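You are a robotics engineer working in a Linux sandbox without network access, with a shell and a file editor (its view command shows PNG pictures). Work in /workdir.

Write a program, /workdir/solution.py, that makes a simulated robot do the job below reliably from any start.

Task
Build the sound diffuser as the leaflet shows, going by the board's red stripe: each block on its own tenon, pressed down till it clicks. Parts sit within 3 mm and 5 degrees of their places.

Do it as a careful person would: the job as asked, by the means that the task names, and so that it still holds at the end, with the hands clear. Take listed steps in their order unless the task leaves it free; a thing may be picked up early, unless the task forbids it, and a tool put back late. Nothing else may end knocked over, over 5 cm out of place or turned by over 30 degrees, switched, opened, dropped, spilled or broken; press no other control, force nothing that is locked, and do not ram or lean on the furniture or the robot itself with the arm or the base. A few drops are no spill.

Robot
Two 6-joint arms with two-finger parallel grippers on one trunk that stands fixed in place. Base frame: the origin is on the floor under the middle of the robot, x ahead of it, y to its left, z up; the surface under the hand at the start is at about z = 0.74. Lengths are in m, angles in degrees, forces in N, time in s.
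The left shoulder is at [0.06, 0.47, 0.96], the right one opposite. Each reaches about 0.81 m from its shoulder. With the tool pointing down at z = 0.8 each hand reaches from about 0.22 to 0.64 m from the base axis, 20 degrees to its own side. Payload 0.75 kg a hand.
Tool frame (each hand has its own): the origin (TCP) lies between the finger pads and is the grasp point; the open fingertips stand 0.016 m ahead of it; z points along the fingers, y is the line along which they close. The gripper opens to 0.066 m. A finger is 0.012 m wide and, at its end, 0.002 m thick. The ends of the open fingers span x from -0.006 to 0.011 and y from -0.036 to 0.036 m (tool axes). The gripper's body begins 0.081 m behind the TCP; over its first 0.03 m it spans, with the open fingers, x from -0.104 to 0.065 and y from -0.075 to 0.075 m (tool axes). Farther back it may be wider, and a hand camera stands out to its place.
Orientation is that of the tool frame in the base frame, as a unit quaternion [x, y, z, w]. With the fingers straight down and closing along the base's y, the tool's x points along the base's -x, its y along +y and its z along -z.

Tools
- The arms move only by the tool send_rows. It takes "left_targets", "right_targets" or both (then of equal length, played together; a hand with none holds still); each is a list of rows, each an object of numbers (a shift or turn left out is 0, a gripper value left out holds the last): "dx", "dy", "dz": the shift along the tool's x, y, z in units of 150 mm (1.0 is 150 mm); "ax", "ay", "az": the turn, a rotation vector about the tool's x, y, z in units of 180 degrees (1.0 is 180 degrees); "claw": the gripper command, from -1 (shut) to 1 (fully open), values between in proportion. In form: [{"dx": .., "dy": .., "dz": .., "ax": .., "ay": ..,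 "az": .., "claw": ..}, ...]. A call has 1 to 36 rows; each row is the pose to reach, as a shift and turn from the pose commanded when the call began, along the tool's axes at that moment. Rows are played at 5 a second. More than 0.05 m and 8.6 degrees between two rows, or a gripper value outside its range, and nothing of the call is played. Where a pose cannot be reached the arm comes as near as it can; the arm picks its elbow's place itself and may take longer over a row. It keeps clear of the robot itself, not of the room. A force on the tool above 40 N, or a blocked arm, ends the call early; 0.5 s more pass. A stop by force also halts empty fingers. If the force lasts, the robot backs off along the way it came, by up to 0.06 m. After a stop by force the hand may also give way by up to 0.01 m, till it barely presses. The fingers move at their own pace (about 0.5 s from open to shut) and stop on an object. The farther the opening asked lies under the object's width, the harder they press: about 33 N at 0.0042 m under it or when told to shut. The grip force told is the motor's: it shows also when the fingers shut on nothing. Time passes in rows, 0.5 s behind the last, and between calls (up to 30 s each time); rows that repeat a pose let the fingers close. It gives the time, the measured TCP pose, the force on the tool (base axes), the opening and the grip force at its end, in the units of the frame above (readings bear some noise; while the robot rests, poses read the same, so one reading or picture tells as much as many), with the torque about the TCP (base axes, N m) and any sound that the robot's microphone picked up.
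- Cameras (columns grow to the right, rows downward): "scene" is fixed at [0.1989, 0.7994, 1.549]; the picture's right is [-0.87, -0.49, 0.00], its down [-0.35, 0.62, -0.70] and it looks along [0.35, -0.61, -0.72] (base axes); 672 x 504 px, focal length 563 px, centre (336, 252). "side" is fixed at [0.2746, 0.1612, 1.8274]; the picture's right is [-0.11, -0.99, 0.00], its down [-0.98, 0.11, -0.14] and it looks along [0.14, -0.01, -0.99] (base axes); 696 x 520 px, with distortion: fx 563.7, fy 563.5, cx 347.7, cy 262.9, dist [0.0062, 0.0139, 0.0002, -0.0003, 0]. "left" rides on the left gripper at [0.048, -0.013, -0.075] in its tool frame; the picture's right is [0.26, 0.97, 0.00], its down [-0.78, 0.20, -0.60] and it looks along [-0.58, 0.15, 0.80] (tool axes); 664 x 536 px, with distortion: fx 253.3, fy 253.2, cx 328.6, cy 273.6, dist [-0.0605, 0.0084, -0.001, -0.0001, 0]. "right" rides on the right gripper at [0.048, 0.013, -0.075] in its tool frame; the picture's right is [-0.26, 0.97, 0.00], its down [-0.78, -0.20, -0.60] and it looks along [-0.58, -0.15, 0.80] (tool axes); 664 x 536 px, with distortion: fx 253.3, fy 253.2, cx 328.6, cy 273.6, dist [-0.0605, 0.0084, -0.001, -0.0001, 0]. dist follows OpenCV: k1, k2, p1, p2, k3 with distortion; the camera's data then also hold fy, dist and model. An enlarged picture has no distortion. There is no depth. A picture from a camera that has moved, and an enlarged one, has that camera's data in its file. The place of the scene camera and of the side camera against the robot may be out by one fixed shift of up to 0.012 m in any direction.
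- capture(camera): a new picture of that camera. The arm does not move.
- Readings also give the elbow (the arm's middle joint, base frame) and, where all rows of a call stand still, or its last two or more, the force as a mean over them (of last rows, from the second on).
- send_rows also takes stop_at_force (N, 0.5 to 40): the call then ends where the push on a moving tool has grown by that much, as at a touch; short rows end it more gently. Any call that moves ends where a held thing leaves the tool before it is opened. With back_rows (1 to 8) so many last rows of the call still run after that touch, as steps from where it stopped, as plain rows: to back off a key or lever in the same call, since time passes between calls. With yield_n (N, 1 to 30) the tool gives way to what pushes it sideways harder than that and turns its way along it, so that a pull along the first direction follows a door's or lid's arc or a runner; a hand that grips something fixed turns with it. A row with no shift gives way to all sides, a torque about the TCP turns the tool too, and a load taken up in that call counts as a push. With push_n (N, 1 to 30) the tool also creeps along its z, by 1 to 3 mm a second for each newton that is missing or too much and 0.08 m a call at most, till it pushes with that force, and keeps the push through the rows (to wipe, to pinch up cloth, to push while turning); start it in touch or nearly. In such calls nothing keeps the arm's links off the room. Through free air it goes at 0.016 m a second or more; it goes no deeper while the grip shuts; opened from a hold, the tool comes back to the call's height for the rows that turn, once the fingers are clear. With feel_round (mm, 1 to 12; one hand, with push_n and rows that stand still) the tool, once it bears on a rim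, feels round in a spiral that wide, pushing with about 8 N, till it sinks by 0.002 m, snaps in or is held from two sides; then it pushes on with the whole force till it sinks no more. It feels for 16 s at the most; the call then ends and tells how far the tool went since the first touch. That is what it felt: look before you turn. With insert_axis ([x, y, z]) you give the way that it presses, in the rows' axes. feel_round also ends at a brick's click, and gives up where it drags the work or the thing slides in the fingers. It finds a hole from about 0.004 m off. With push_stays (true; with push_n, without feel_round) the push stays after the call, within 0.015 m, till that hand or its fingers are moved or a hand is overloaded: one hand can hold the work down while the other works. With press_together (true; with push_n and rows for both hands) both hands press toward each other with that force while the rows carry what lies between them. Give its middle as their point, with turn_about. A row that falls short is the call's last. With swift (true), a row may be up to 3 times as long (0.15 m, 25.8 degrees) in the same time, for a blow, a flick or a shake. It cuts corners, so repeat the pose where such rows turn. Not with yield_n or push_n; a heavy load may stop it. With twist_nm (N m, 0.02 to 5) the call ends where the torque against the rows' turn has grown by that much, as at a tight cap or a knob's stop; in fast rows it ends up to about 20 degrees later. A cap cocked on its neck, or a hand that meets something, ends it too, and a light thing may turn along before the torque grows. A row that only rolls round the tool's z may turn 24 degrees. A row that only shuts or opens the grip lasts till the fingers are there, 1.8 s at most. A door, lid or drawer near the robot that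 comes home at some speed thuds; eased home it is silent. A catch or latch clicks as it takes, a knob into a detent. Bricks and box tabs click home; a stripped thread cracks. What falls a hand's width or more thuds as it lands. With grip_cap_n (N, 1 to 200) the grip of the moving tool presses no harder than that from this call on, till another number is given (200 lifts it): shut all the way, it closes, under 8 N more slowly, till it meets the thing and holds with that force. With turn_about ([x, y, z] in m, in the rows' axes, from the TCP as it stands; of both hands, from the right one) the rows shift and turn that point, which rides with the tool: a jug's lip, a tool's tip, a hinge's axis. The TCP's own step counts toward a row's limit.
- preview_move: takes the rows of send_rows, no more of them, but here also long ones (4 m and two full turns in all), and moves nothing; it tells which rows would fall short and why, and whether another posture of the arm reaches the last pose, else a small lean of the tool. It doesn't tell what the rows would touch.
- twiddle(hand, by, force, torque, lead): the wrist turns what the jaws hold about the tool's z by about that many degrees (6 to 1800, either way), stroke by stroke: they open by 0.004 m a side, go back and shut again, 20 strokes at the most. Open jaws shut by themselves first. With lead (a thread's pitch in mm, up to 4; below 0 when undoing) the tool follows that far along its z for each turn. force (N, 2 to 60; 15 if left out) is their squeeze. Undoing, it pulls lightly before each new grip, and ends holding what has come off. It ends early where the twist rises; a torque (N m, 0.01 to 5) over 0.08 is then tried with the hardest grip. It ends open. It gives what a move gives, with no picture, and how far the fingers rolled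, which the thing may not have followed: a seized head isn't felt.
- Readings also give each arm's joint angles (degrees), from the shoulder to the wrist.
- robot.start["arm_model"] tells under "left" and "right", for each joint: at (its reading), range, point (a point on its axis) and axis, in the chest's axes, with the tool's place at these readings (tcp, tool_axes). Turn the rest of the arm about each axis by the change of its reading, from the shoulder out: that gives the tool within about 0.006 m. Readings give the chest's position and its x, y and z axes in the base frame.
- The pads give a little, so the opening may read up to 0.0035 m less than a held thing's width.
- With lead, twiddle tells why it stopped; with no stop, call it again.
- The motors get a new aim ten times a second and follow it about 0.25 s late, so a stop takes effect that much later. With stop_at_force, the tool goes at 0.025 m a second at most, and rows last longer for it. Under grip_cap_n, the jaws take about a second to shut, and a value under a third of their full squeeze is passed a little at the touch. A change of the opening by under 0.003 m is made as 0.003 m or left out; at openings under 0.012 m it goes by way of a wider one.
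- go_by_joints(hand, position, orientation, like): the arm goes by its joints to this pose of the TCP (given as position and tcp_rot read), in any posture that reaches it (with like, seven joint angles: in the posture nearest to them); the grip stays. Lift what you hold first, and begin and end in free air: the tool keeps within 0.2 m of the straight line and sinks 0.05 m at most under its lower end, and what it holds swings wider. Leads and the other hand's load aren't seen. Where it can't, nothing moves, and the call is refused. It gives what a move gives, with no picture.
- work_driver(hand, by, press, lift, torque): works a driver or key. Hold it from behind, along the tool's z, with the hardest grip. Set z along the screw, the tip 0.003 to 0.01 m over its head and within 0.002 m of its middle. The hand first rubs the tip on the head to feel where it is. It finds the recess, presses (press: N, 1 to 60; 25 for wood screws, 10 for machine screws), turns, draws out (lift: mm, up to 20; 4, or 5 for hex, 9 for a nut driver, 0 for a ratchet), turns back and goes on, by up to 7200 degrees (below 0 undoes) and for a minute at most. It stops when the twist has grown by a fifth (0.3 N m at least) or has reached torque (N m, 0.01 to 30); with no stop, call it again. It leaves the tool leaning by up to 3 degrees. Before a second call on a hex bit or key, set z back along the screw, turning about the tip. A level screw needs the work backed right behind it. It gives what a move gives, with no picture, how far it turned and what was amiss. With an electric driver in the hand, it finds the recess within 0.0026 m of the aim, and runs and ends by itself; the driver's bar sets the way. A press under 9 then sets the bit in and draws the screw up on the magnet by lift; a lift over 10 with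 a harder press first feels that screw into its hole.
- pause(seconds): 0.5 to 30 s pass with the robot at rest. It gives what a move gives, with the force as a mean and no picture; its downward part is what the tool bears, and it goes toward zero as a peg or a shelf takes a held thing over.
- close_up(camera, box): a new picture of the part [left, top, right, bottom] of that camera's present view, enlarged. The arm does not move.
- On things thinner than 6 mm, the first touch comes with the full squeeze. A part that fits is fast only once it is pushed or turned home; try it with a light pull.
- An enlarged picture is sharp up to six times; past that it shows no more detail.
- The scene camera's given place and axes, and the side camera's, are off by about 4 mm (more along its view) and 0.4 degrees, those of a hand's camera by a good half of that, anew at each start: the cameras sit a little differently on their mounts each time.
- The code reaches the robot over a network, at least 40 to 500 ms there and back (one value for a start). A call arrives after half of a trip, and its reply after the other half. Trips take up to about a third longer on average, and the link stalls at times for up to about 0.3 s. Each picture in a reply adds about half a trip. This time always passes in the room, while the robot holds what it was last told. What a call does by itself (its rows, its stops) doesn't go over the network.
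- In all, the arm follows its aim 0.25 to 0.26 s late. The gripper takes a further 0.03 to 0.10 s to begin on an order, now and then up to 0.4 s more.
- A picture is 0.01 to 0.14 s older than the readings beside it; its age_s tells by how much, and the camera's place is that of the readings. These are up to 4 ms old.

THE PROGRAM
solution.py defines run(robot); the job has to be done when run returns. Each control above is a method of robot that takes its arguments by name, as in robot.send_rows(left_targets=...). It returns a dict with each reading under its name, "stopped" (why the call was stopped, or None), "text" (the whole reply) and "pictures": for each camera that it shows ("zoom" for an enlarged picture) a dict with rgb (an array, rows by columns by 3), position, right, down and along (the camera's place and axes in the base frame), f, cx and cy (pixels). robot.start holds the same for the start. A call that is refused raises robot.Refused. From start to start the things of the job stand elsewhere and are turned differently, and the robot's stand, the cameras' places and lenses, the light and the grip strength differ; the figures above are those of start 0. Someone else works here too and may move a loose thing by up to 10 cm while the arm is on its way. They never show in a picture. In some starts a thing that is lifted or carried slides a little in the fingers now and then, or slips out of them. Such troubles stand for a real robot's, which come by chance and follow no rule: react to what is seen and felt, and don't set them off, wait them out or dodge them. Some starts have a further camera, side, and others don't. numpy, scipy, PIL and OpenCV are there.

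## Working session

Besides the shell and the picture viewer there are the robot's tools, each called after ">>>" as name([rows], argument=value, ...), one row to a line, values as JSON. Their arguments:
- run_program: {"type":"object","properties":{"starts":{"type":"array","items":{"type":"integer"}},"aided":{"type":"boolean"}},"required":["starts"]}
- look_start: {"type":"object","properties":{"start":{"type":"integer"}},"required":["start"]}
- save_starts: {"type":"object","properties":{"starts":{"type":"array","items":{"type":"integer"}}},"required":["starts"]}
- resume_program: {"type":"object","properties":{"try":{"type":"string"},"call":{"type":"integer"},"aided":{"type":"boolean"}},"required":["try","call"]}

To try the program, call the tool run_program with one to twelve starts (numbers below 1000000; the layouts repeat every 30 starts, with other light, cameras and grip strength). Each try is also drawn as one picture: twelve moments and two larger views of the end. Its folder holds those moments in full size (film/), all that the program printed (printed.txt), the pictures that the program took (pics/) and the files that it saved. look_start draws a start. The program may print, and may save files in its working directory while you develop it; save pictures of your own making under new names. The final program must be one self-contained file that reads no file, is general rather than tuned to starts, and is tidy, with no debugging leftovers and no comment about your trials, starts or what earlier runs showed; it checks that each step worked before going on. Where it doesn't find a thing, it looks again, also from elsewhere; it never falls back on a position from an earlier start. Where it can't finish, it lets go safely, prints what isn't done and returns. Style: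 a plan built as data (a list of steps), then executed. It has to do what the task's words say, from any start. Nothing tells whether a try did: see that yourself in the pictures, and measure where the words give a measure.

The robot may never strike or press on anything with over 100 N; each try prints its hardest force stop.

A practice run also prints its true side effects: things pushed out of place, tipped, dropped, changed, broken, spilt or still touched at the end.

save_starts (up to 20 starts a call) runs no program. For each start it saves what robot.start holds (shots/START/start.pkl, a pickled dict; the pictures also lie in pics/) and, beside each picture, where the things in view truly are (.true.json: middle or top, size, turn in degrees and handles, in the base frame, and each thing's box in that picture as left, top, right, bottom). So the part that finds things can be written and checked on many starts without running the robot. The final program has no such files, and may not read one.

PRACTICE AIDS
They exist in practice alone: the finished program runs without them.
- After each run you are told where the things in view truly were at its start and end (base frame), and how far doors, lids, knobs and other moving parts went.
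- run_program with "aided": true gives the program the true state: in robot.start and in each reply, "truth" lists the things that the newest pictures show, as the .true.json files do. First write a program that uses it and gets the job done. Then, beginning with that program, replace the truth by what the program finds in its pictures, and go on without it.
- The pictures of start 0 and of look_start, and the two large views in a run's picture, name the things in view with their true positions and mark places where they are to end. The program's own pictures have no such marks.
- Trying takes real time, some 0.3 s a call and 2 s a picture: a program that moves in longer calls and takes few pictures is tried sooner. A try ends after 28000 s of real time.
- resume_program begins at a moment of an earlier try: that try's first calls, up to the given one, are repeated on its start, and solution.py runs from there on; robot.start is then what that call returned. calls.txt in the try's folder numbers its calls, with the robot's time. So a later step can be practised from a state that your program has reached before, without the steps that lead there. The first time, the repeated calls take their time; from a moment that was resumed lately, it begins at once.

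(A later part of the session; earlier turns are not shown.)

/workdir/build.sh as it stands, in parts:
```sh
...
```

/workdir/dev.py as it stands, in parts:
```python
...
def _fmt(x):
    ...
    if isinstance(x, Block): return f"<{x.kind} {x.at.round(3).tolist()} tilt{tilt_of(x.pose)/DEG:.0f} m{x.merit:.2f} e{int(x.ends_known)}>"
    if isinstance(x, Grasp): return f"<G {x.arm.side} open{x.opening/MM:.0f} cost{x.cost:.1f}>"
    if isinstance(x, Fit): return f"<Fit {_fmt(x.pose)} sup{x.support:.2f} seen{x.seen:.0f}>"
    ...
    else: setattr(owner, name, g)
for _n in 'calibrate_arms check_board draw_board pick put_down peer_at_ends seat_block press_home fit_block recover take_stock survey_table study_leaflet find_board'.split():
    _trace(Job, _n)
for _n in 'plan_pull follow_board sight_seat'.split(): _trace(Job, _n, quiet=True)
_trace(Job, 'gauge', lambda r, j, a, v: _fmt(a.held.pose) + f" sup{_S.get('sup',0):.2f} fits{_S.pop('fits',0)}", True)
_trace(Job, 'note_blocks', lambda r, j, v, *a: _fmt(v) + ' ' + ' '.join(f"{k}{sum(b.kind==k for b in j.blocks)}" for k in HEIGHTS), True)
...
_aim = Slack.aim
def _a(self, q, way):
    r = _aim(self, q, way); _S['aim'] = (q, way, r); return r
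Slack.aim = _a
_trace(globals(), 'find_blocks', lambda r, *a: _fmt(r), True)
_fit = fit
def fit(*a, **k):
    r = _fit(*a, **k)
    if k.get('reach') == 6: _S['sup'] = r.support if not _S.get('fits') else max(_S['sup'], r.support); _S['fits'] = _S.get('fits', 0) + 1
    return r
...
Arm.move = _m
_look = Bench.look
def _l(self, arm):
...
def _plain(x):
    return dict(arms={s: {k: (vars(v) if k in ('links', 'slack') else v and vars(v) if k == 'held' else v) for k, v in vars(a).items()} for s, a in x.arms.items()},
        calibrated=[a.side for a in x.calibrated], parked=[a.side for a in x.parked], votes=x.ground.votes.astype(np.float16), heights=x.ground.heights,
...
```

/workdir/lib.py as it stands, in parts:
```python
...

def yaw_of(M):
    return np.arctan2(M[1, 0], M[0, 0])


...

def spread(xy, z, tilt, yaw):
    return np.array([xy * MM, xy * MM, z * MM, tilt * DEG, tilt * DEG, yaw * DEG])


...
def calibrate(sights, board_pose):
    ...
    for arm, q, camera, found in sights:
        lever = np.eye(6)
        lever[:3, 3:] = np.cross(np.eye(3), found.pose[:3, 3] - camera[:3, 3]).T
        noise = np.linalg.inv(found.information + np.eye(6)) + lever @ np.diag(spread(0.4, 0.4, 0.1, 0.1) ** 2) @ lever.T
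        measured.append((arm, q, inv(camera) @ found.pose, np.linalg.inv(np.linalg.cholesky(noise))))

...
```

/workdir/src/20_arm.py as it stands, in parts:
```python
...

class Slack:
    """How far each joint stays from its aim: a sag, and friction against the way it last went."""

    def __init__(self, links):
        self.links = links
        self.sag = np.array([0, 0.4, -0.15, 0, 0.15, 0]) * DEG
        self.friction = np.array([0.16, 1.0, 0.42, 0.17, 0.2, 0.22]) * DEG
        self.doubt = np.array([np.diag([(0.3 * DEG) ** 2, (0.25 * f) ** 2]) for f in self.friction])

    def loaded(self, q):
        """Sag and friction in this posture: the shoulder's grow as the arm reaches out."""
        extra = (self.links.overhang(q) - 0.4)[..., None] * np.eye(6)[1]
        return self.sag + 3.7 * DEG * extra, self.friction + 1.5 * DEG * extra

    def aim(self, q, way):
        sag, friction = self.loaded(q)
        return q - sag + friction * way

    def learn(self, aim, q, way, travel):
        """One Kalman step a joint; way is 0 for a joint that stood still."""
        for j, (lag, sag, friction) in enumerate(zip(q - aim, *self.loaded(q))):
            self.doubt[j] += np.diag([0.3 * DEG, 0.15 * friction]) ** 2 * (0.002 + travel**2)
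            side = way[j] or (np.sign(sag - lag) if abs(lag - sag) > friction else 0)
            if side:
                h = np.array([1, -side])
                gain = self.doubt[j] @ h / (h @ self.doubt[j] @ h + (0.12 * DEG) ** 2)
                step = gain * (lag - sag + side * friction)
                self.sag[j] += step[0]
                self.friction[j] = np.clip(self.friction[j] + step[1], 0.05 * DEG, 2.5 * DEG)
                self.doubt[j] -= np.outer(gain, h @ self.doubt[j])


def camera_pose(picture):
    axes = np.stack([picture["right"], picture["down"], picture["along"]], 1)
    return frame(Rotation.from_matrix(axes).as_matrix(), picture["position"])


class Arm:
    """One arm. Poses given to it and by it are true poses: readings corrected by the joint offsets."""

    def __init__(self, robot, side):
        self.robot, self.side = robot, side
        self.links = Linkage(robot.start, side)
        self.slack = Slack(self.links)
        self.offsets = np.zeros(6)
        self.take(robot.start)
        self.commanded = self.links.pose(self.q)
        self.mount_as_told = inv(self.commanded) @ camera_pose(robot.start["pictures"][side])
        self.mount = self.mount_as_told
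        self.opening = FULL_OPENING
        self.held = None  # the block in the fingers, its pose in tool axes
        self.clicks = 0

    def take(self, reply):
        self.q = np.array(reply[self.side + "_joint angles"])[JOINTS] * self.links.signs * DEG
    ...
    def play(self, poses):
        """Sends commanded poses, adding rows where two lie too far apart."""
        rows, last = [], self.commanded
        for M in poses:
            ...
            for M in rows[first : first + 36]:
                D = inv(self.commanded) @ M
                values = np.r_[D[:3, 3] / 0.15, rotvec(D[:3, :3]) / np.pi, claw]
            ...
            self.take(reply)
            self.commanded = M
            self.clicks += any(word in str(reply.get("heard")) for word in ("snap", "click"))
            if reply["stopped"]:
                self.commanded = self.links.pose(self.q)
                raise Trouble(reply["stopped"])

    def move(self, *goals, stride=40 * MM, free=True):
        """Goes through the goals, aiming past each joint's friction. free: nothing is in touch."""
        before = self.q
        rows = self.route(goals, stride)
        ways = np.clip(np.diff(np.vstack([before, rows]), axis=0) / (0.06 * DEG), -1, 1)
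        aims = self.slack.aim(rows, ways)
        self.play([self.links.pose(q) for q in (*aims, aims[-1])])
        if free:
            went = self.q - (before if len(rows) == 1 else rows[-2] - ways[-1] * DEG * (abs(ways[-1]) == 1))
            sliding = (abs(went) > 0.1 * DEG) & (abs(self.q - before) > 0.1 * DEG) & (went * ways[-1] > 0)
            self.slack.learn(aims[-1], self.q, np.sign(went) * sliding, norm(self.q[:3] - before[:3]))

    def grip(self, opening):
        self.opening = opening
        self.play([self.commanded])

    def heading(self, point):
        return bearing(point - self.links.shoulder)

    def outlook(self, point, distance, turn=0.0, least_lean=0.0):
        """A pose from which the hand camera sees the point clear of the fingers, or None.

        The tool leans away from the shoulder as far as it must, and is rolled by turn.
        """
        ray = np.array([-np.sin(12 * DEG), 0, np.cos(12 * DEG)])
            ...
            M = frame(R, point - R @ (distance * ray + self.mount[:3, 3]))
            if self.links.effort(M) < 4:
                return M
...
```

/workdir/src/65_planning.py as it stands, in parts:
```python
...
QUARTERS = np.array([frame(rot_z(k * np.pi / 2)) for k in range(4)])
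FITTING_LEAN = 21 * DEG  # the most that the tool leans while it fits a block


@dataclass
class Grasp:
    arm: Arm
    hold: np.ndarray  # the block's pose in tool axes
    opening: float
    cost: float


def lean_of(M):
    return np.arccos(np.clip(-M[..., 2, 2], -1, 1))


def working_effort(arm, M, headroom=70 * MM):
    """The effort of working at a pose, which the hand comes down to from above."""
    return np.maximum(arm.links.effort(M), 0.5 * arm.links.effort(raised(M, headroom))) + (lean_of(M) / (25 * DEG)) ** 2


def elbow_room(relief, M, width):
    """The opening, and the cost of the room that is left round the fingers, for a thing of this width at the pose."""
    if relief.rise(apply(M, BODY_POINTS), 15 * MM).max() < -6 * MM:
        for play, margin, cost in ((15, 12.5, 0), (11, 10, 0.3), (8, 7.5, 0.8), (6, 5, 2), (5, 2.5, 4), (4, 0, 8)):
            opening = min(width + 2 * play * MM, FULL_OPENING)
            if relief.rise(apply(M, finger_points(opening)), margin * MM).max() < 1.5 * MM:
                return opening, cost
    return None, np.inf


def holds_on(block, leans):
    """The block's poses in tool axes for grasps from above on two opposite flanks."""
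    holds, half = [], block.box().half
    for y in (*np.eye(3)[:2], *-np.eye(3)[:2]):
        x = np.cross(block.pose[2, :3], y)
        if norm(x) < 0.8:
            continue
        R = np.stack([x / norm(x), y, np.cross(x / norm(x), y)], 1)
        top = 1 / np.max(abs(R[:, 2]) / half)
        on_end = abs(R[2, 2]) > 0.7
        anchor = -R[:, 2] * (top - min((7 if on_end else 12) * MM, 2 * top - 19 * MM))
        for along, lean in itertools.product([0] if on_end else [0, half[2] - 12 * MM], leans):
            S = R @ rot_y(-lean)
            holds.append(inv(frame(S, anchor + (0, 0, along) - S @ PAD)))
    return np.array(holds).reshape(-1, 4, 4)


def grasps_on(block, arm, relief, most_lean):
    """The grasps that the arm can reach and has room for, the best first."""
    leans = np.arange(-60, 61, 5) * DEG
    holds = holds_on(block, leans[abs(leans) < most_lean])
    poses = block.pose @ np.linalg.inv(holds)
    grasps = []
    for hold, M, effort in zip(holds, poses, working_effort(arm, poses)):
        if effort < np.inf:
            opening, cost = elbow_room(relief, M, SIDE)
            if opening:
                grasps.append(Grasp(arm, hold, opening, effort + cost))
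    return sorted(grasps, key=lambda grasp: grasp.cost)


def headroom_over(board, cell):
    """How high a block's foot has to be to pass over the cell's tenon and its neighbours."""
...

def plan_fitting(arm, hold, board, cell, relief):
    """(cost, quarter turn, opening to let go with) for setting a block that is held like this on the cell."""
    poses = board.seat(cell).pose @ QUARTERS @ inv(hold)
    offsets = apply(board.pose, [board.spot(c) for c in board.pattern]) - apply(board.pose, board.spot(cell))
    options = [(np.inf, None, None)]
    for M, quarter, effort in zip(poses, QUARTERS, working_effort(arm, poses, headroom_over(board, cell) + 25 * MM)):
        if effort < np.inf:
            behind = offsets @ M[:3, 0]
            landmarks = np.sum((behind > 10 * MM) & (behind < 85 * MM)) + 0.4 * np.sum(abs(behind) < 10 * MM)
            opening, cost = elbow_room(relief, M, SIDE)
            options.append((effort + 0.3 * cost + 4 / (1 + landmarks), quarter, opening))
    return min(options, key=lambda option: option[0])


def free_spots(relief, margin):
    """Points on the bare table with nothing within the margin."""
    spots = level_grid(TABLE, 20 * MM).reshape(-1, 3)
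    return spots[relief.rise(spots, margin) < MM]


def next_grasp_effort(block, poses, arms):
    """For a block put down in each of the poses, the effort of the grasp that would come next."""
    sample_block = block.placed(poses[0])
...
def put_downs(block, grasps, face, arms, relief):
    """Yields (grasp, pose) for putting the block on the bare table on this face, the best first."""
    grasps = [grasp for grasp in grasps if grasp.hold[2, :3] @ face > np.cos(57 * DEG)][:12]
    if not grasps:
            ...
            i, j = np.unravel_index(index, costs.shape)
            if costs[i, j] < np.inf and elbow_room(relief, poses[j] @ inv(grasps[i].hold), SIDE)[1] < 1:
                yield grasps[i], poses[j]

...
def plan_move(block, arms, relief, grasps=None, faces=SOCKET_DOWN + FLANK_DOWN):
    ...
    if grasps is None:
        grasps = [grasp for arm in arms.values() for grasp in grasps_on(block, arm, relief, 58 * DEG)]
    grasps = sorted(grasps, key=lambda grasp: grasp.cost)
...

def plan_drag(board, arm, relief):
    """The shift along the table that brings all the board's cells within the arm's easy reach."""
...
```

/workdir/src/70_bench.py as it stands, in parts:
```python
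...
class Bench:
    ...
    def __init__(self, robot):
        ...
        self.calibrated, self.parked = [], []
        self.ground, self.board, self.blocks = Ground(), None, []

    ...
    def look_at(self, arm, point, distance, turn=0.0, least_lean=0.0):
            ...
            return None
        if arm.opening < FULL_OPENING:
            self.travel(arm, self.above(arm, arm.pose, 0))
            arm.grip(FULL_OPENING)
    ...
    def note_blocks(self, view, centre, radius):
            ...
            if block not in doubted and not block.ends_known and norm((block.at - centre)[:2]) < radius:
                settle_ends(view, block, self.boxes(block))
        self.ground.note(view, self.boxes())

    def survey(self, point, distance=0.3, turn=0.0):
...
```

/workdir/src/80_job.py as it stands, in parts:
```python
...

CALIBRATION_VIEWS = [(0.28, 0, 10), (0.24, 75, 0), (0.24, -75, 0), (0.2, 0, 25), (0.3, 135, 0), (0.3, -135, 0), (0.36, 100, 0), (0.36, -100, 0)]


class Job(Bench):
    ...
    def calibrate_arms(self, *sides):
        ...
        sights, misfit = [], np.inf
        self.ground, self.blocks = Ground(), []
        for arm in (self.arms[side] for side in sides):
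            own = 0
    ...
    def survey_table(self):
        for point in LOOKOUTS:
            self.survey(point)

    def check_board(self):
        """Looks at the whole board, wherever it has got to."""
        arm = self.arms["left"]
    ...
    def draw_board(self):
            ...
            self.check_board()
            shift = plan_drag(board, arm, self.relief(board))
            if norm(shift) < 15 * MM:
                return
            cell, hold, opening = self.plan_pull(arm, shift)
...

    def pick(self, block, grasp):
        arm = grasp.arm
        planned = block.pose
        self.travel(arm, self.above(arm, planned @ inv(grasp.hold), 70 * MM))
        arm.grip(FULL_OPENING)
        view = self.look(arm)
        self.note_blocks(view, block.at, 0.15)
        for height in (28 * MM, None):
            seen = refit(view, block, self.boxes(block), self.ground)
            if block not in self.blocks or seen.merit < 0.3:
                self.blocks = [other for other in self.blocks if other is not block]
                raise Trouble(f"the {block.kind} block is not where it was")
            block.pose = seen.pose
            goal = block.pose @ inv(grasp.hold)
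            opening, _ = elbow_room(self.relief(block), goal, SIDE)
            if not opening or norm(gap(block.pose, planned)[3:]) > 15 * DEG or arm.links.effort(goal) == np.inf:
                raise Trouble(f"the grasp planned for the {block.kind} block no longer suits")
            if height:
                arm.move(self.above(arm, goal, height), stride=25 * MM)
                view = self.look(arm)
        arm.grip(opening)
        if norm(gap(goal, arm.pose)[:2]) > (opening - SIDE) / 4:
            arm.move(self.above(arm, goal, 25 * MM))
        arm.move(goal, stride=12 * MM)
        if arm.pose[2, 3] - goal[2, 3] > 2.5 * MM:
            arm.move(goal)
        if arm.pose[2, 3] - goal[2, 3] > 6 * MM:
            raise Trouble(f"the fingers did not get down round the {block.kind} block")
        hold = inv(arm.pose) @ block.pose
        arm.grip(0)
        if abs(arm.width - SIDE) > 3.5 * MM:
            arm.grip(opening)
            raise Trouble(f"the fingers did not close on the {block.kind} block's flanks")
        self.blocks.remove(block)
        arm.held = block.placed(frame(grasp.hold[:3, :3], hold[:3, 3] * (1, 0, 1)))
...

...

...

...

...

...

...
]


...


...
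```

```bash
cd /workdir && python3 - <<'E'
p='src/20_arm.py'; s=open(p).read()
old=s[s.index('class Slack:'):s.index('def camera_pose')]
new='''class Slack:
    """How far each joint stays from its aim: a sag, and friction against the way it last went.

    Rows count from the commanded pose, which is never told, so a Kalman filter follows all three.
    """

    SCATTER = np.array([0.12, 0.2, 0.26, 0.16, 0.23, 0.22]) * DEG

    def __init__(self, links, q):
        self.links = links
        self.sag = np.array([0, 1.1, 0.3, 0, 0.05, 0]) * DEG
        self.friction = np.array([0.14, 1.0, 0.4, 0.12, 0.2, 0.19]) * DEG
        self.doubt = np.diag(np.r_[self.SCATTER / 2, self.friction / 4, np.zeros(6)] ** 2)
        self.restart(self.aim(q, 0))

    def restart(self, q):
        """Takes the commanded pose to be roughly that of these joint angles."""
        self.commanded = self.links.pose(q)
        self.doubt[12:], self.doubt[:, 12:] = 0, 0
        self.doubt[12:, 12:] = np.diag(spread(4, 7, 0.8, 0.5) ** 2)

    def loaded(self, q):
        """Sag and friction in this posture: the shoulder's grow as the arm reaches out."""
        extra = (self.links.overhang(q) - 0.4)[..., None] * np.eye(6)[1]
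        return self.sag + 3.4 * DEG * extra, self.friction + 1.8 * DEG * extra

    def aim(self, q, way):
        sag, friction = self.loaded(q)
        return q - sag + friction * way

    def command(self, M):
        carry = np.eye(18)
        carry[12:, 12:] = lever(M[:3, 3] - self.commanded[:3, 3])
        self.commanded, self.doubt = M, carry @ self.doubt @ carry.T

    def learn(self, q, way, travel):
        """Takes in where a free move ended; way is 0 for a joint that tells nothing."""
        self.doubt += np.diag(np.r_[self.SCATTER, self.friction / 8, spread(0.3, 0.3, 0.03, 0.03)] ** 2) * (0.002 + travel**2)
        H = np.c_[np.eye(6), -np.diag(way), np.linalg.inv(self.links.jacobian(q))] * abs(way)[:, None]
        miss = np.clip((self.aim(q, way) - self.links.joints(self.commanded)) * abs(way), -1.5 * DEG, 1.5 * DEG)
        gain = self.doubt @ H.T @ np.linalg.inv(H @ self.doubt @ H.T + np.diag(self.SCATTER**2))
        step = gain @ miss
        self.doubt -= gain @ H @ self.doubt
        self.sag, self.friction = self.sag + step[:6], np.maximum(self.friction + step[6:12], 0.05 * DEG)
        self.commanded = nudged(self.commanded, step[12:])


'''
s=s.replace(old,new)
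open(p,'w').write(s)
p='src/10_geometry.py'; s=open(p).read()
s=s.replace('''def yaw_of(M):''','''def lever(offset):
    """Turns a twist about one point into the same motion about the point at this offset."""
    L = np.eye(6)
    L[:3, 3:] = np.cross(np.eye(3), offset).T
    return L


def spread(xy, z, tilt, yaw):
    """A twist's worth of doubt, from millimetres and degrees."""
    return np.array([xy * MM, xy * MM, z * MM, tilt * DEG, tilt * DEG, yaw * DEG])


def yaw_of(M):''')
open(p,'w').write(s)
p='src/40_view.py'; s=open(p).read()
s=s[:s.index('\n\ndef spread(')]
open(p,'w').write(s)
p='src/50_board.py'; s=open(p).read()
s=s.replace('''        lever = np.eye(6)
        lever[:3, 3:] = np.cross(np.eye(3), found.pose[:3, 3] - camera[:3, 3]).T
        noise = np.linalg.inv(found.information + np.eye(6)) + lever @ np.diag(spread(0.4, 0.4, 0.1, 0.1) ** 2) @ lever.T
''','''        L = lever(found.pose[:3, 3] - camera[:3, 3])
        noise = np.linalg.inv(found.information + np.eye(6)) + L @ np.diag(spread(0.4, 0.4, 0.1, 0.1) ** 2) @ L.T
''')
open(p,'w').write(s)
E
cat src/*.py > lib.py; cat > t5.py <<'E'
exec(open('t2.py').read().split("if __name__")[0])
for run in ['017_start0','017_start1','017_start2','017_start7']:
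  st=truth.start(int(run.split('start')[1])); res=[];res2=[]
  for SIDE_ in ('left',):
    L=Linkage(st,SIDE_); q00=L.joints(frame(Rotation.from_quat(st[SIDE_+'_tcp_rot']).as_matrix(),st[SIDE_+'_position']))
    S=Slack(L,q00); mine=L.pose(q00); k=0
    for side,q0,rows,ways,aims,q,free,held,F in moves(run):
        if side!=SIDE_: continue
        if norm(F)>36: break
        M=L.pose(aims[-1]); S.command(S.commanded@inv(mine)@M); mine=M
        if not free: continue
        went=q-(q0 if len(rows)==1 else rows[-2]-ways[-1]*DEG*(abs(ways[-1])==1))
        sliding=(abs(went)>.1*DEG)&(abs(q-q0)>.1*DEG)&(went*ways[-1]>0)
        step=rows[-1]-(q0 if len(rows)==1 else rows[-2]); sliding&=abs(step)<4*DEG
        e=S.aim(q,np.sign(went))-L.joints(S.commanded)
        (res if norm(q-q0)>5*DEG else res2).append(np.where(sliding,e,np.nan))
        S.learn(q,np.sign(went)*sliding,norm(q[:3]-q0[:3])); k+=1
        if k in(1,5,20,100): print('   ',k,gap(S.commanded@inv(mine)@L.pose(q00),L.pose(q00))/spread(1,1,1,1),S.sag/DEG)
  print(run,np.nanpercentile(abs(np.array(res)),68,0)/DEG,np.nanpercentile(abs(np.array(res2)),68,0)/DEG,np.nanpercentile(abs(np.array(res2)),95,0)/DEG,len(res),len(res2))
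E
python3 t5.py
```

```text
    1 [-1.59  2.13  6.44 -0.87 -0.94  0.09] [0.   1.11 0.32 0.01 0.05 0.  ]
    5 [-0.54  0.63  7.69 -1.14 -1.2   0.24] [ 0.05  1.2   0.31 -0.08  0.44 -0.14]
    20 [-0.47  0.94  7.2  -0.83 -0.82  0.18] [ 0.06  1.33  0.13 -0.04  0.16  0.33]
    100 [-0.88  0.58  6.09 -0.88 -0.79  0.1 ] [-0.01  1.03  0.25  0.12  0.25 -0.02]
017_start0 [0.15 0.24 0.35 0.22 0.28 0.3 ] [0.11 0.18 0.32 0.21 0.26 0.25] [0.28 0.32 0.63 0.57 0.57 0.74] 95 62
    1 [ 0.75 -2.63 12.38 -1.18 -0.73 -0.08] [-0.    1.11  0.31 -0.    0.06  0.  ]
    5 [ 0.51 -1.41 12.04 -1.12 -0.65  0.09] [ 0.11  1.02  0.5  -0.01  0.01  0.  ]
    20 [-0.48 -0.11 10.61 -1.11 -0.75 -0.14] [0.13 1.35 0.14 0.07 0.03 0.04]
017_start1 [0.16 0.25 0.4  0.15 0.38 0.3 ] [0.09 0.14 0.24 0.16 0.2  0.31] [0.18 0.16 0.33 0.48 0.29 0.42] 61 21
    1 [-1.48  0.38 11.38 -1.14 -1.03 -0.01] [-0.    1.1   0.3   0.01  0.05  0.  ]
    5 [-1.18  0.46  9.65 -1.04 -0.74 -0.01] [ 0.03  1.22  0.26 -0.05  0.12 -0.08]
    20 [-1.47  0.24  9.17 -0.98 -0.52  0.04] [ 0.05  1.2   0.24  0.01 -0.16  0.06]
    100 [-2.46  2.39  8.79 -1.1  -0.7  -0.08] [-0.05  1.28 -0.06 -0.13  0.44 -0.05]
017_start2 [0.14 0.21 0.31 0.14 0.28 0.3 ] [0.13 0.17 0.22 0.15 0.25 0.26] [0.25 0.38 0.49 0.46 0.46 0.61] 79 53
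    1 [ 0.82 -0.19  9.47 -0.55 -1.31 -0.01] [-0.    1.1   0.3  -0.    0.05  0.  ]
    5 [ 0.81 -0.71  6.97 -0.41 -0.97  0.16] [-0.03  1.13  0.3   0.07  0.01  0.07]
    20 [ 0.69  0.66  6.54 -0.51 -0.83 -0.01] [ 0.    1.1   0.36  0.    0.01 -0.02]
    100 [-0.1   0.16  7.75 -0.37 -1.31  0.03] [0.06 1.35 0.3  0.   0.14 0.2 ]
017_start7 [0.14 0.29 0.33 0.18 0.33 0.22] [0.14 0.15 0.21 0.21 0.23 0.21] [0.41 0.32 0.41 0.56 0.46 0.45] 190 215
```

```bash
cd /workdir && python3 - <<'E'
p='src/20_arm.py'; s=open(p).read()
s=s.replace("np.r_[self.SCATTER, self.friction / 8, spread(0.3, 0.3, 0.03, 0.03)]","np.r_[self.SCATTER / 2, self.friction / 10, spread(0.2, 0.2, 0.02, 0.02)]")
old=s[s.index('class Arm:'):s.index('    def take(self, reply)')]
s=s.replace(old,'''class Arm:
    """One arm. Poses given to it and by it are true poses: readings corrected by the joint offsets."""

    STIFFNESS = np.array([100, 265, 227, 100, 100, 30])  # N m a radian

    def __init__(self, robot, side):
        self.robot, self.side = robot, side
        self.links = Linkage(robot.start, side)
        self.take(robot.start)
        self.slack = Slack(self.links, self.q)
        self.offsets = np.zeros(6)
        self.mount = self.mount_as_told = inv(self.pose) @ camera_pose(robot.start["pictures"][side])
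        self.opening = FULL_OPENING
        self.held = None  # the block in the fingers, its pose in tool axes
        self.clicked = False

''')
s=s.replace("rows, last = [], self.commanded","rows, last = [], self.slack.commanded")
s=s.replace("D = inv(self.commanded) @ M","D = inv(self.slack.commanded) @ M")
s=s.replace('''            self.commanded = M
            self.clicks += any(word in str(reply.get("heard")) for word in ("snap", "click"))
            if reply["stopped"]:
                self.commanded = self.links.pose(self.q)
''','''            self.slack.command(M)
            self.clicked |= any(word in str(reply.get("heard")) for word in ("snap", "click"))
            if reply["stopped"]:
                self.slack.restart(self.q)
''')
old=s[s.index('    def move(self'):s.index('    def heading(')]
s=s.replace(old,'''    def move(self, *goals, stride=40 * MM, free=True):
        """Goes through the goals, aiming past each joint's friction. free: nothing is in touch."""
        before = self.q
        rows = self.route(goals, stride)
        steps = np.diff(np.vstack([before, rows]), axis=0)
        aims = self.slack.aim(rows, np.clip(steps / (0.06 * DEG), -1, 1))
        self.play([self.links.pose(q) for q in (*aims, aims[-1])])
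        if free:
            gentle = (abs(steps[-1]) > 0.06 * DEG) & (abs(steps[-1]) < 4 * DEG)
            went = (self.q - before) * np.sign(steps[-1])
            sliding = gentle & ((went > 0.1 * DEG) | (abs(steps[-3:].sum(0)) > DEG))
            self.slack.learn(self.q, np.sign(steps[-1]) * sliding, norm(self.q[:3] - before[:3]))

    def bear_down(self, force):
        """Aims each joint just so far past where it stands that the tool pushes straight down with this force."""
        torque = -force * self.links.jacobian(self.q)[2]
        aim = self.slack.aim(self.q + torque / self.STIFFNESS, np.sign(torque) * (abs(torque) > 0.5))
        self.play([self.links.pose(aim)] * 2)

    def grip(self, opening):
        self.opening = opening
        self.play([self.slack.commanded])

''')
s=s.replace("if self.links.effort(M) < 4:","if self.links.effort(M) < 2.5:")
open(p,'w').write(s)

p='src/65_planning.py'; s=open(p).read()
old=s[s.index('FITTING_LEAN ='):s.index('def lean_of')]
s=s.replace(old,'''FITTING_LEAN = 21 * DEG  # the most that the tool leans while it fits a block
EASY_REACH = 0.49  # from the left shoulder, for fitting
SIGHTING_REACH = 0.76  # from the right shoulder, for seeing the board well
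CRAMPED = 9  # the cost of room from which a grasp is no longer planned


@dataclass
class Grasp:
    arm: Arm
    hold: np.ndarray  # the block's pose in tool axes once the fingers are shut
    skew: float = 0.0  # how far the shutting fingers turn the block about the vertical
    cost: float = 0.0

    @property
    def width(self):
        return SIDE * (np.cos(self.skew) + abs(np.sin(self.skew)))

    def tool_at(self, pose):
        return nudged(pose, np.r_[np.zeros(5), self.skew]) @ inv(self.hold)


''')
old=s[s.index('def elbow_room'):s.index('def headroom_over')]
s=s.replace(old,'''def elbow_room(relief, M, width):
    """The opening, and the cost of the room that is left round the hand, for a thing of this width at the pose."""
    body = apply(M, BODY_POINTS)
    if relief.rise(body, 7.5 * MM).max() < 0:
        crowding = CRAMPED * ramp(relief.rise(body, 15 * MM).max(), -24 * MM, -5 * MM) ** 2
        for play, margin, dip, cost in ((15, 12.5, 0, 0), (11, 10, 1, 0.3), (8, 7.5, 1, 0.8), (6, 5, 1, 2), (5, 2.5, 1, 4), (4, 0, 1, 8), (3, 0, 4, CRAMPED)):
            opening = min(width + 2 * play * MM, FULL_OPENING)
            if relief.rise(apply(M, finger_points(opening)), margin * MM).max() < dip * MM:
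                return opening, cost + crowding
    return None, np.inf


def holds_on(block, leans, shallower=0.0):
    """The block's poses in tool axes for grasps from above on two opposite flanks."""
    holds, half = [], block.box().half
    for y in (*np.eye(3)[:2], *-np.eye(3)[:2]):
        x = np.cross(block.pose[2, :3], y)
        if norm(x) < 0.8:
            continue
        R = np.stack([x / norm(x), y, np.cross(x / norm(x), y)], 1)
        top = 1 / np.max(abs(R[:, 2]) / half)
        on_end = abs(R[2, 2]) > 0.7
        anchor = -R[:, 2] * (top - min((7 if on_end else 12) * MM, 2 * top - 19 * MM) + shallower)
        for along, lean in itertools.product([0] if on_end else [0, half[2] - 12 * MM], leans):
            S = R @ rot_y(-lean)
            holds.append(inv(frame(S, anchor + (0, 0, along) - S @ PAD)))
    return np.array(holds).reshape(-1, 4, 4)


def grasps_on(block, arm, relief, most_lean):
    """The grasps that the arm can reach and has room for, the best first."""
    leans = np.arange(-60, 61, 5) * DEG
    if abs(block.pose[2, 2]) > 0.95:
        manners = [(skew * DEG, 0, 0.5 * bool(skew) + (skew / 20) ** 2) for skew in range(-30, 31, 10)]
    else:
        manners = [(0, 0, 0), (0, 5 * MM, 1.5)]
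    grasps = []
    for skew, shallower, cost in manners:
        holds = holds_on(block, leans[abs(leans) < most_lean], shallower)
        poses = nudged(block.pose, np.r_[np.zeros(5), skew]) @ np.linalg.inv(holds)
        grasps += [Grasp(arm, hold, skew, cost + effort) for hold, effort in zip(holds, working_effort(arm, poses)) if effort < np.inf]
    roomy = []
    for grasp in sorted(grasps, key=lambda grasp: grasp.cost):
        if len(roomy) < 40:
            cost = elbow_room(relief, grasp.tool_at(block.pose), grasp.width)[1]
            grasp.cost += cost
            roomy += [grasp] * (cost < CRAMPED)
    return sorted(roomy, key=lambda grasp: grasp.cost)


''')
old=s[s.index('def plan_fitting'):s.index('def free_spots')]
s=s.replace(old,'''def plan_fitting(arm, hold, board, cell, relief):
    """(cost, quarter turn, opening to let go with) for setting a block that is held like this on the cell.

    It favours poses in which the camera sees the block's flank, and much of the board beside it.
    """
    seat, eye = board.seat(cell), arm.mount[:3, 3]
    flank = abs(apply(inv(hold), eye)[:2]).max() - SIDE / 2
    blindness = (seat.height / (50 * MM) * max(25 * MM - flank, 0) / (8 * MM)) ** 2
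    poses = seat.pose @ QUARTERS @ inv(hold)
    marks = np.array([part.pose[:3, 3] for part in board.parts()])
    options = [(np.inf, None, None)]
    for M, quarter, effort in zip(poses, QUARTERS, working_effort(arm, poses, headroom_over(board, cell) + 25 * MM)):
        if effort < np.inf:
            x, y, z = (apply(inv(raised(M, 20 * MM)), marks) - eye).T
            aside = abs(y + eye[1]) > SIDE
            landmarks = np.sum((x < z * np.tan(10 * DEG)) & (x > -z * np.tan(np.where(aside, 25, 10) * DEG)))
            opening, cost = elbow_room(relief, M, SIDE)
            options.append((effort + 0.3 * cost + blindness + 4 / (1 + landmarks), quarter, opening))
    return min(options, key=lambda option: option[0])


''')
s=s.replace("np.cos(57 * DEG)][:12]","np.cos(62 * DEG)][:12]")
s=s.replace("grasps_on(block, arm, relief, 58 * DEG)","grasps_on(block, arm, relief, 61 * DEG)")
s=s.replace("SIDE)[1] < 1:\n                yield","SIDE)[1] < 3:\n                yield")
old=s[s.index('def plan_drag'):]
s=s.replace(old,'''def plan_drag(board, arms, relief):
    """The shift along the table that brings the board within the left arm's easy reach and the right one's sight."""
    outline = np.array([(-1, -1, -1), (1, -1, -1), (1, 1, -1), (-1, 1, -1)]) * board.slab().half
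    outline = apply(board.slab().pose, np.linspace(outline, np.roll(outline, -1, 0), 12).reshape(-1, 3)) + (0, 0, 3 * MM)
    cells = apply(board.pose, [board.spot(cell) for cell in board.pattern if cell not in board.filled])
    shifts = level_grid(0, 10 * MM, np.array([[-0.3, -0.2], [0.1, 0.2]])).reshape(-1, 3)
    swept = outline + shifts[:, None, None] * np.linspace(0, 1, 13)[:, None, None]
    rubbing = np.clip(relief.rise(swept, 0) / (10 * MM), 0, 3).sum(2)
    crowding = (relief.rise(swept[:, -1], 12.5 * MM) > 0).sum(1)
    stretch = norm((cells + shifts[:, None] - arms["left"].links.shoulder)[..., :2]).max(1) - EASY_REACH
    distance = norm((board.pose[:3, 3] + shifts - arms["right"].links.shoulder)[:, :2]) - SIGHTING_REACH
    excess = np.maximum([stretch / (10 * MM), distance / (15 * MM) * (not board.filled)], 0)
    costs = (excess**2).sum(0) + 3 * np.maximum(rubbing - rubbing[:, :1], 0).sum(1) + 4 * crowding + 3 * norm(shifts)
    gain = costs[np.argmin(norm(shifts))] - costs.min()
    return shifts[np.argmin(costs)] if gain > 4 else None
''')
open(p,'w').write(s)

p='src/70_bench.py'; s=open(p).read()
s=s.replace('''        if arm.opening < FULL_OPENING:
''','''        if arm.opening < FULL_OPENING and not arm.held:
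''')
s=s.replace('''                settle_ends(view, block, self.boxes(block))
''','''                settle_ends(view, block, self.boxes(block))
            block.pose = at_rest(block, self.ground.floor_at(block.at))
''')
s=s.replace("self.ground, self.board, self.blocks = Ground(), None, []","self.ground, self.blocks = Ground(), []\n        self.pattern = self.board = None")
open(p,'w').write(s)
E
cat > /tmp/new80.py <<'E'
p='/workdir/src/80_job.py'; s=open(p).read()
def swap(a,b,new):
    global s
    s=s.replace(s[s.index(a):s.index(b)],new)
s=s.replace('''        for point in LOOKOUTS:
            self.survey(point)
''','''        for point in LOOKOUTS:
            self.survey(point)
        if self.missing():
            self.take_stock(self.board.pose[:3, 3])
''')
s=s.replace('''            shift = plan_drag(board, arm, self.relief(board))
            if norm(shift) < 15 * MM:
''','''            shift = plan_drag(board, self.arms, self.relief(board))
            if shift is None:
''')
swap('    def pick(self','    def peer_at_ends','''    def pick(self, block, grasp):
        """Takes the block up. Returns False, with nothing touched, if the grasp no longer suits how things lie."""
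        arm, planned = grasp.arm, block.pose
        self.travel(arm, self.above(arm, grasp.tool_at(planned), 70 * MM))
        arm.grip(FULL_OPENING)
        view = self.look(arm)
        self.note_blocks(view, block.at, 0.15)
        for height in (28 * MM, None):
            seen = refit(view, block, self.boxes(block), self.ground)
            if block not in self.blocks or seen.merit < 0.3:
                self.blocks = [other for other in self.blocks if other is not block]
                raise Trouble(f"the {block.kind} block is not where it was")
            block.pose = at_rest(seen, self.ground.floor_at(seen.at))
            opening, _ = elbow_room(self.relief(block), grasp.tool_at(block.pose), grasp.width)
            if not opening or norm(gap(block.pose, planned) / spread(12, 12, 10, 10)) > 1:
                return False
            goal = grasp.tool_at(seen.pose)
            if height:
                arm.move(self.above(arm, goal, height), stride=25 * MM)
                view = self.look(arm)
        arm.grip(opening)
        if norm(gap(goal, arm.pose)[:2]) > (opening - grasp.width) / 4:
            arm.move(self.above(arm, goal, 20 * MM, 0))
        arm.move(goal, stride=12 * MM, free=False)
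        if arm.pose[2, 3] - goal[2, 3] > 2.5 * MM:
            arm.move(goal, free=False)
        if arm.pose[2, 3] - goal[2, 3] > 6 * MM:
            raise Trouble(f"the fingers did not get down round the {block.kind} block")
        middle = apply(inv(arm.pose), seen.at) * (1, 0, 1)
        arm.grip(0)
        if abs(arm.width - SIDE) > 3.5 * MM:
            arm.grip(opening)
            raise Trouble(f"the fingers did not close on the {block.kind} block's flanks")
        self.blocks.remove(block)
        arm.held = Block(block.kind, frame(grasp.hold[:3, :3], middle), block.ends_known, merit=0.0)
        arm.move(self.above(arm, arm.pose, 40 * MM, 5 * MM), stride=15 * MM, free=False)
        return True

    def gauge(self, arm, view):
        """Measures how the block sits in the fingers, and returns its box in the base frame.

        The pose that was measured before is kept unless another one suits the picture clearly better.
        """
        if arm.width < SIDE - 6 * MM:
            raise Trouble(f"the {arm.held.kind} block has slipped out of the fingers")
        held, edges, view = arm.held, BLOCK_EDGES[arm.held.kind], view.between_fingers(arm.mount)
        others = [Box(inv(arm.pose) @ box.pose, box.half) for box in self.boxes() if norm(box.pose[:3, 3] - arm.pose[:3, 3]) < 0.15]
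        as_before = fit(view, edges, held.pose, spread(0.3, 0.3, 0.2, 0.2), others, reach=2, faint=0.1).support if held.merit else 0
        doubt = np.array([3 * MM, 1 * MM, 3 * MM, 0.7 * DEG, 2 * DEG, 0.7 * DEG])
        best = None
        for x, z, turn in itertools.product((0, -4 * MM, 4 * MM), (0, 4 * MM, 8 * MM), (0, -7 * DEG, 7 * DEG)):
            found = fit(view, edges, nudged(held.pose, np.array([x, 0, z, 0, turn, 0])), doubt, others, reach=6, faint=0.1)
            if best is None or found.support > best.support + 0.03:
                best = found
            if max(best.support, as_before) > min(0.8, (held.merit or 1) - 0.1):
                break
        if max(best.support, as_before) < 0.35:
            raise Trouble(f"the {held.kind} block cannot be made out in the fingers")
        if best.support > as_before + 0.1:
            held.pose, held.merit = best.pose, best.support
        return held.placed(arm.pose @ held.pose).box()

    def let_go(self, arm, opening, pose):
        arm.grip(opening)
        block, arm.held = arm.held.placed(pose), None
        return block

    def put_down(self, arm, pose):
        self.travel(arm, raised(pose @ inv(arm.held.pose), 25 * MM))
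        self.gauge(arm, self.look(arm))
        goal = pose @ inv(arm.held.pose)
        opening, _ = elbow_room(self.relief(), goal, SIDE)
        if not opening or arm.links.effort(goal) == np.inf:
            raise Trouble(f"the {arm.held.kind} block has shifted in the fingers")
        arm.move(raised(goal, 10 * MM))
        arm.move(raised(goal, -4 * MM), stride=5 * MM, free=False)
        if arm.pose[2, 3] - goal[2, 3] > 7 * MM:
            raise Trouble(f"the {arm.held.kind} block came down on something")
        self.blocks.append(self.let_go(arm, opening, pose))
        arm.move(self.above(arm, goal, 30 * MM), stride=15 * MM, free=False)

''')
swap('    def fetch(self','    def sight_seat','''    def best_grasp(self, blocks, cell):
        """(cost, block, grasp) for taking one of the blocks straight to the cell."""
        arm, options = self.arms["left"], [(np.inf, None, None)]
        for block in (block for block in blocks if block.upright):
            relief = self.relief(block, cell)
            for grasp in grasps_on(block, arm, relief, FITTING_LEAN)[:8]:
                cost = grasp.cost + plan_fitting(arm, grasp.hold, self.board, cell, relief)[0] + 2 * (block.at[0] - 0.6)
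                options.append((cost, block, grasp))
        return min(options, key=lambda option: option[0])

    def fetch(self, cell):
        """Ends with a block for the cell held upright in the left hand."""
        kind = self.board.pattern[cell]
        for patience in range(5, 21, 2):
            blocks = [block for block in self.blocks if block.kind == kind]
            if not blocks:
                raise Trouble(f"no {kind} block is in sight")
            cost, block, grasp = self.best_grasp(blocks, cell)
            if cost > patience and self.bring_nearer(blocks):
                continue
            if cost < np.inf:
                if self.pick(block, grasp):
                    return
            elif not self.make_room(blocks):
                break
        raise Trouble(f"no {kind} block can be brought within reach")

    def bring_nearer(self, blocks):
        """Ferries, turns or stands up one of the blocks, if there is a way to."""
        for block in sorted(blocks, key=lambda block: block.at[0]):
            if not block.ends_known and abs(block.pose[2, 2]) < 0.7:
                self.peer_at_ends(block)
            move = plan_move(block, self.arms, self.relief(block)) if block in self.blocks else None
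            if move:
                if self.pick(block, move[0]):
                    self.put_down(move[0].arm, move[1])
                return True
        return False

    def make_room(self, blocks):
        """Takes away a block that stands close to one of these."""
        others = [other for other in self.blocks if other not in blocks]
        pairs = sorted(itertools.product(others, blocks), key=lambda pair: norm(pair[0].at - pair[1].at))
        return any(self.bring_nearer([other]) for other, block in pairs if norm(other.at - block.at) < 0.12)

''')
swap('    def line_up(self','    def rest(self)','''    def line_up(self, arm, cell, quarter, height):
        """Brings the block's foot to about this height over its seat; returns the tool's pose at the seat."""
        for _ in range(5):
            goal, miss = self.sight_seat(arm, cell, quarter)
            if norm(miss[:2]) < 3 * MM and norm(miss[3:]) < 2 * DEG and -miss[2] < height + 6 * MM:
                return goal
            arm.move(raised(goal, height), stride=10 * MM, free=height > headroom_over(self.board, cell))
        raise Trouble("the block cannot be lined up with its tenon")

    def pass_edge(self, arm, cell, quarter, edge):
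        """Lowers the block's foot past an edge of this height that it might land on, feeling round if it does."""
        free = edge == headroom_over(self.board, cell)
        for x, y in FEELING_ROUND:
            goal = self.line_up(arm, cell, quarter, edge + 10 * MM)
            goal = frame(p=(goal[:3, :2] @ (x, y)) * (1, 1, 0)) @ goal
            arm.move(raised(goal, edge + 4 * MM), stride=4 * MM, free=free)
            arm.move(raised(goal, edge - 6 * MM), stride=3 * MM, free=False)
            if arm.pose[2, 3] - goal[2, 3] < edge - 3.5 * MM:
                return goal
            arm.move(raised(goal, edge + 10 * MM), stride=10 * MM, free=False)
        raise Trouble("the block does not go down into its place")

    def seat_block(self, cell):
        """Lowers the held block between its neighbours onto the cell's tenon and lets go."""
        arm, headroom = self.arms["left"], headroom_over(self.board, cell)
        _, quarter, opening = plan_fitting(arm, arm.held.pose, self.board, cell, self.relief(cell))
        if quarter is None:
            raise Trouble("the cell is out of reach with this grasp")
        self.travel(arm, raised(self.board.seat(cell).pose @ quarter @ inv(arm.held.pose), headroom + 22 * MM))
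        arm.clicked = False
        if headroom > TENON_HEIGHT:
            goal = self.pass_edge(arm, cell, quarter, headroom)
            arm.move(raised(goal, min(TENON_HEIGHT + 10 * MM, headroom - 6 * MM)), stride=8 * MM, free=False)
        goal = self.pass_edge(arm, cell, quarter, TENON_HEIGHT)
        arm.move(raised(goal, -2 * MM), stride=4 * MM, free=False)
        _, miss = self.sight_seat(arm, cell, quarter)
        if -miss[2] > 5 * MM or norm(miss[:2]) > 4 * MM:
            raise Trouble("the block has not gone onto its tenon")
        self.let_go(arm, min(opening, SIDE + 16 * MM), goal @ arm.held.pose)
        self.board.filled.add(cell)
        arm.move(raised(goal, 30 * MM), stride=12 * MM, free=False)

    def press_home(self, cell):
        """Presses the seated block straight down with the shut fingertips till it clicks."""
        arm, block = self.arms["left"], self.board.seat(cell)
        top = apply(block.pose, (0, 0, block.height / 2 + MM))
        touch = tool_down(top, bearing(-arm.pose[:3, 0])) @ frame(p=-TIP)
        if arm.links.effort(raised(touch, 20 * MM)) == np.inf:
            raise Trouble("the cell is too far off to be pressed")
        if norm(gap(touch, arm.pose)[:2]) > 20 * MM:
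            self.travel(arm, raised(touch, 25 * MM))
        arm.move(raised(touch, 12 * MM))
        arm.grip(0)
        if arm.width > 5 * MM:
            raise Trouble("the fingers closed on the block instead of over it")
        arm.move(raised(touch, -3 * MM), stride=6 * MM, free=False)
        for force in range(8, 25, 4):
            arm.bear_down(force)
            if arm.clicked or arm.force[2] > 31:
                break
        arm.move(raised(touch, 30 * MM), stride=20 * MM, free=False)
        arm.grip(FULL_OPENING)
        if not arm.clicked:
            raise Trouble("the block did not click")

    def fit_block(self, cell):
        if cell not in self.board.filled:
            self.fetch(cell)
            self.seat_block(cell)
        self.press_home(cell)

    def inspect(self):
        """Checks that each cell shows the top of a block of its colour, at that block's height."""
        unchecked = set(self.board.pattern)
        for turn in (0, 90 * DEG, -90 * DEG):
            view = self.look_at(self.arms["left"], apply(self.board.pose, (0, 0, 0.04)), 0.28, turn)
            if view and self.follow_board(view, wide=True):
                for cell in list(unchecked):
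                    top = top_points(self.board.seat(cell))
                    top = top[view.sees(top) & ~hidden(view.eye, top, self.boxes(cell), -0.5 * MM)]
                    if len(top) > 4 and sample(view.likeness(self.board.pattern[cell]), view.pixels(top)).mean() > 0.35:
                        unchecked.remove(cell)
            if not unchecked:
                return
        raise Trouble(f"the cells {sorted(unchecked)} do not look as the leaflet shows")

    def free_hands(self):
        """Lifts the hands off whatever they touch and puts down what they hold."""
        for arm in (arm for arm in self.arms.values() if arm not in self.parked):
            if arm.held and arm.width < SIDE - 6 * MM:
                arm.held = None
            if not arm.held and arm.opening < arm.width - 5 * MM:
                arm.grip(min(arm.width + 12 * MM, FULL_OPENING))
            arm.move(self.above(arm, arm.pose, 30 * MM), stride=15 * MM, free=False)
            if arm.held:
                self.gauge(arm, self.look(arm))
                block = arm.held.placed(arm.pose @ arm.held.pose)
                move = plan_move(block, self.arms, self.relief(), [Grasp(arm, arm.held.pose)])
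                if not move:
                    raise Trouble("there is no room to put the block down")
                self.put_down(arm, move[1])

    def recover(self):
        """Frees the hands after a trouble and looks at what has changed."""
        places = [arm.pose[:3, 3] for arm in self.arms.values() if arm not in self.parked]
        self.free_hands()
        if self.calibrated:
            self.check_board()
            if self.blocks and places:
                self.take_stock(places[0])
            if self.board.filled != set(self.board.pattern):
                self.draw_board()

''')
s=s.replace('''(0.36, -100, 0)]
''','''(0.36, -100, 0)]
FEELING_ROUND = np.array([(0, 0), (0, 0), (1.5, 0), (-1.5, 0), (0, 1.5), (0, -1.5), (3, 0), (-3, 0)]) * MM  # along the tool's x and y
''')
s=s.replace('''    cells = [cell for kind in HEIGHTS for cell in CELLS if pattern.get(cell) == kind]
    return [(f"fit the {pattern[c]} block in row {c[0] + 1}, column {c[1] + 1}", Job.fit_block, c) for c in cells]
''','''    cells = [cell for kind in HEIGHTS for cell in CELLS if pattern.get(cell) == kind]
    steps = [(f"fit the {pattern[c]} block in row {c[0] + 1}, column {c[1] + 1}", Job.fit_block, c) for c in cells]
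    return steps + [("check the finished diffuser", Job.inspect)]
''')
s=s.replace('''    ("find the blocks", Job.survey_table),
]
''','''    ("find the blocks", Job.survey_table),
]
CLOSING = [("put down what is held", Job.free_hands), ("take the hands clear", Job.rest)]
''')
s=s.replace('''execute(job, [("take the hands clear", Job.rest)])''','''execute(job, CLOSING)''')
open(p,'w').write(s)
E
python3 /tmp/new80.py && python3 - <<'E'
p='/workdir/src/20_arm.py'; s=open(p).read()
s=s.replace('''        self.take(robot.start)
        self.slack = Slack(self.links, self.q)
        self.offsets = np.zeros(6)
''','''        self.offsets = np.zeros(6)
        self.take(robot.start)
        self.slack = Slack(self.links, self.q)
''')
open(p,'w').write(s)
p='/workdir/dev.py'; s=open(p).read()
s=s.replace("open{x.opening/MM:.0f} cost","skew{x.skew/DEG:.0f} cost")
s=s.replace("seat_block press_home fit_block recover","seat_block pass_edge press_home fit_block inspect make_room recover")
s=s.replace("def _a(self, q, way):\n    r = _aim(self, q, way); _S['aim'] = (q, way, r); return r","def _a(self, q, way):\n    r = _aim(self, q, way)\n    if np.ndim(q) == 2: _S['aim'] = (q, way, r)\n    return r")
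s=s.replace("(vars(v) if k in ('links', 'slack')","({a: b for a, b in vars(v).items() if a != 'links'} if k in ('links', 'slack')")
s=s.replace("if k.get('reach') == 6:","if k.get('reach') == 2: _S['as'] = r.support\n    if k.get('reach') == 6:")
s=s.replace("""f" sup{_S.get('sup',0):.2f} fits""","""f" before{_S.pop('as',0):.2f} sup{_S.get('sup',0):.2f} fits""")
s=s.replace("_look = Bench.look","""_bd = Arm.bear_down
def _b(self, force):
    _bd(self, force); log('bear', force, 'F', self.force.round().tolist(), 'z %.1f' % (self.pose[2, 3] / MM))
Arm.bear_down = _b
_look = Bench.look""")
open(p,'w').write(s)
E
./build.sh dev.py; python3 - <<'E'
import json,glob
import numpy as np
import truth
names=set()
for s in range(30):
    T=truth.things(s); names|={t['name'] for t in T}
    print(s,len(T),[ (np.round(t['centre'][:2],2).tolist(),t['yaw']) for t in T if 'board' in t['name']], sum('tall' in t['name'] for t in T))
print(names)
E
```

```text
0 16 [([0.54, 0.2], -94.0)] 1
1 16 [([0.5, 0.14], 179.0)] 1
2 16 [([0.57, 0.13], 92.0)] 1
3 16 [([0.56, 0.24], 106.0)] 1
4 16 [([0.51, 0.17], -90.0)] 1
5 16 [([0.56, 0.13], -86.0)] 1
6 16 [([0.57, 0.23], 102.0)] 1
7 16 [([0.56, 0.32], -84.0)] 1
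8 16 [([0.52, 0.22], -93.0)] 1
9 16 [([0.56, 0.22], 103.0)] 1
10 16 [([0.53, 0.22], 4.0)] 1
11 16 [([0.52, 0.21], -83.0)] 1
12 16 [([0.57, 0.12], -97.0)] 1
13 16 [([0.57, 0.13], -106.0)] 1
14 16 [([0.54, 0.23], -95.0)] 1
15 16 [([0.54, 0.13], -88.0)] 1
16 16 [([0.6, 0.22], 5.0)] 1
17 16 [([0.52, 0.22], -83.0)] 1
18 16 [([0.51, 0.21], -88.0)] 1
19 16 [([0.55, 0.14], 169.0)] 1
20 16 [([0.57, 0.24], -97.0)] 1
21 16 [([0.59, 0.18], 13.0)] 1
22 16 [([0.55, 0.19], -93.0)] 1
23 16 [([0.54, 0.13], -102.0)] 1
24 16 [([0.55, 0.23], -88.0)] 1
25 16 [([0.52, 0.12], -178.0)] 1
26 16 [([0.51, 0.22], -81.0)] 1
27 16 [([0.53, 0.21], -90.0)] 1
28 16 [([0.57, 0.13], -77.0)] 1
29 16 [([0.59, 0.13], -96.0)] 1
{'short block', 'low block', 'medium block', 'tall block', 'diffuser board'}
```

```bash
cd /workdir && (python3 -m pyflakes lib.py 2>&1 | head); cat > t1.py <<'E'
exec(open('/workdir/replay.py').read().split("if __name__")[0])
for run in ('017_start1','017_start2'):
    t=time.time(); j=state(run); print(run,len(j.blocks),j.board.filled,time.time()-t)
    for b in j.blocks: b.pose=at_rest(b,j.ground.floor_at(b.at))
    print('drag',plan_drag(j.board,j.arms,j.relief(j.board)))
    for b in j.blocks:
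        cell=[c for c in CELLS if PAT.get(c)==b.kind][-1]
        t=time.time(); c,_,g=j.best_grasp([b],cell); t1=time.time(); m=plan_move(b,j.arms,j.relief(b)) if c>5 else None
        print(b.kind,b.at.round(3),b.upright,'direct %.1f'%c,g and '%.1f skew %d lean %d'%(g.cost,g.skew/DEG,lean_of(g.tool_at(b.pose))/DEG),'move',m and (m[0].arm.side,'%.1f skew %d lean %d'%(m[0].cost,m[0].skew/DEG,lean_of(m[0].tool_at(b.pose))/DEG),m[1][:3,3]),'%.1f %.1f'%(t1-t,time.time()-t1))
E
python3 t1.py
```

```text
python3.13: No module named pyflakesTraceback (most recent call last):
  File "/workdir/t1.py", line 1, in <module>
    exec(open('/workdir/replay.py').read().split("if __name__")[0])
    ~~~~^^^^^^^^^^^^^^^^^^^^^^^^^^^^^^^^^^^^^^^^^^^^^^^^^^^^^^^^^^^
  File "<string>", line 1
    exec(open('/workdir/devview.py').read().split("
                                                  ^
SyntaxError: unterminated string literal (detected at line 1)
```

```bash
cd /workdir && sed -i "1s/.*/from replay import */" t1.py && python3 t1.py
```

```text
017_start1 12 {(0, 4), (2, 1), (1, 4), (4, 2), (0, 2), (3, 3), (1, 0)} 4.4277002811431885
drag [-0.02  0.01  0.  ]Traceback (most recent call last):
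  File "/workdir/t1.py", line 8, in <module>
    t=time.time(); c,_,g=j.best_grasp([b],cell); t1=time.time(); m=plan_move(b,j.arms,j.relief(b)) if c>5 else None
                         ~~~~~~~~~~~~^^^^^^^^^^
  File "/workdir/lib.py", line 1631, in best_grasp
    for grasp in grasps_on(block, arm, relief, FITTING_LEAN)[:8]:
                 ~~~~~~~~~^^^^^^^^^^^^^^^^^^^^^^^^^^^^^^^^^^
  File "/workdir/lib.py", line 1156, in grasps_on
    roomy += [grasp] * (cost < CRAMPED)
             ~~~~~~~~^~~~~~~~~~~~~~~~~~
TypeError: can't multiply sequence by non-int of type 'numpy.bool'
```

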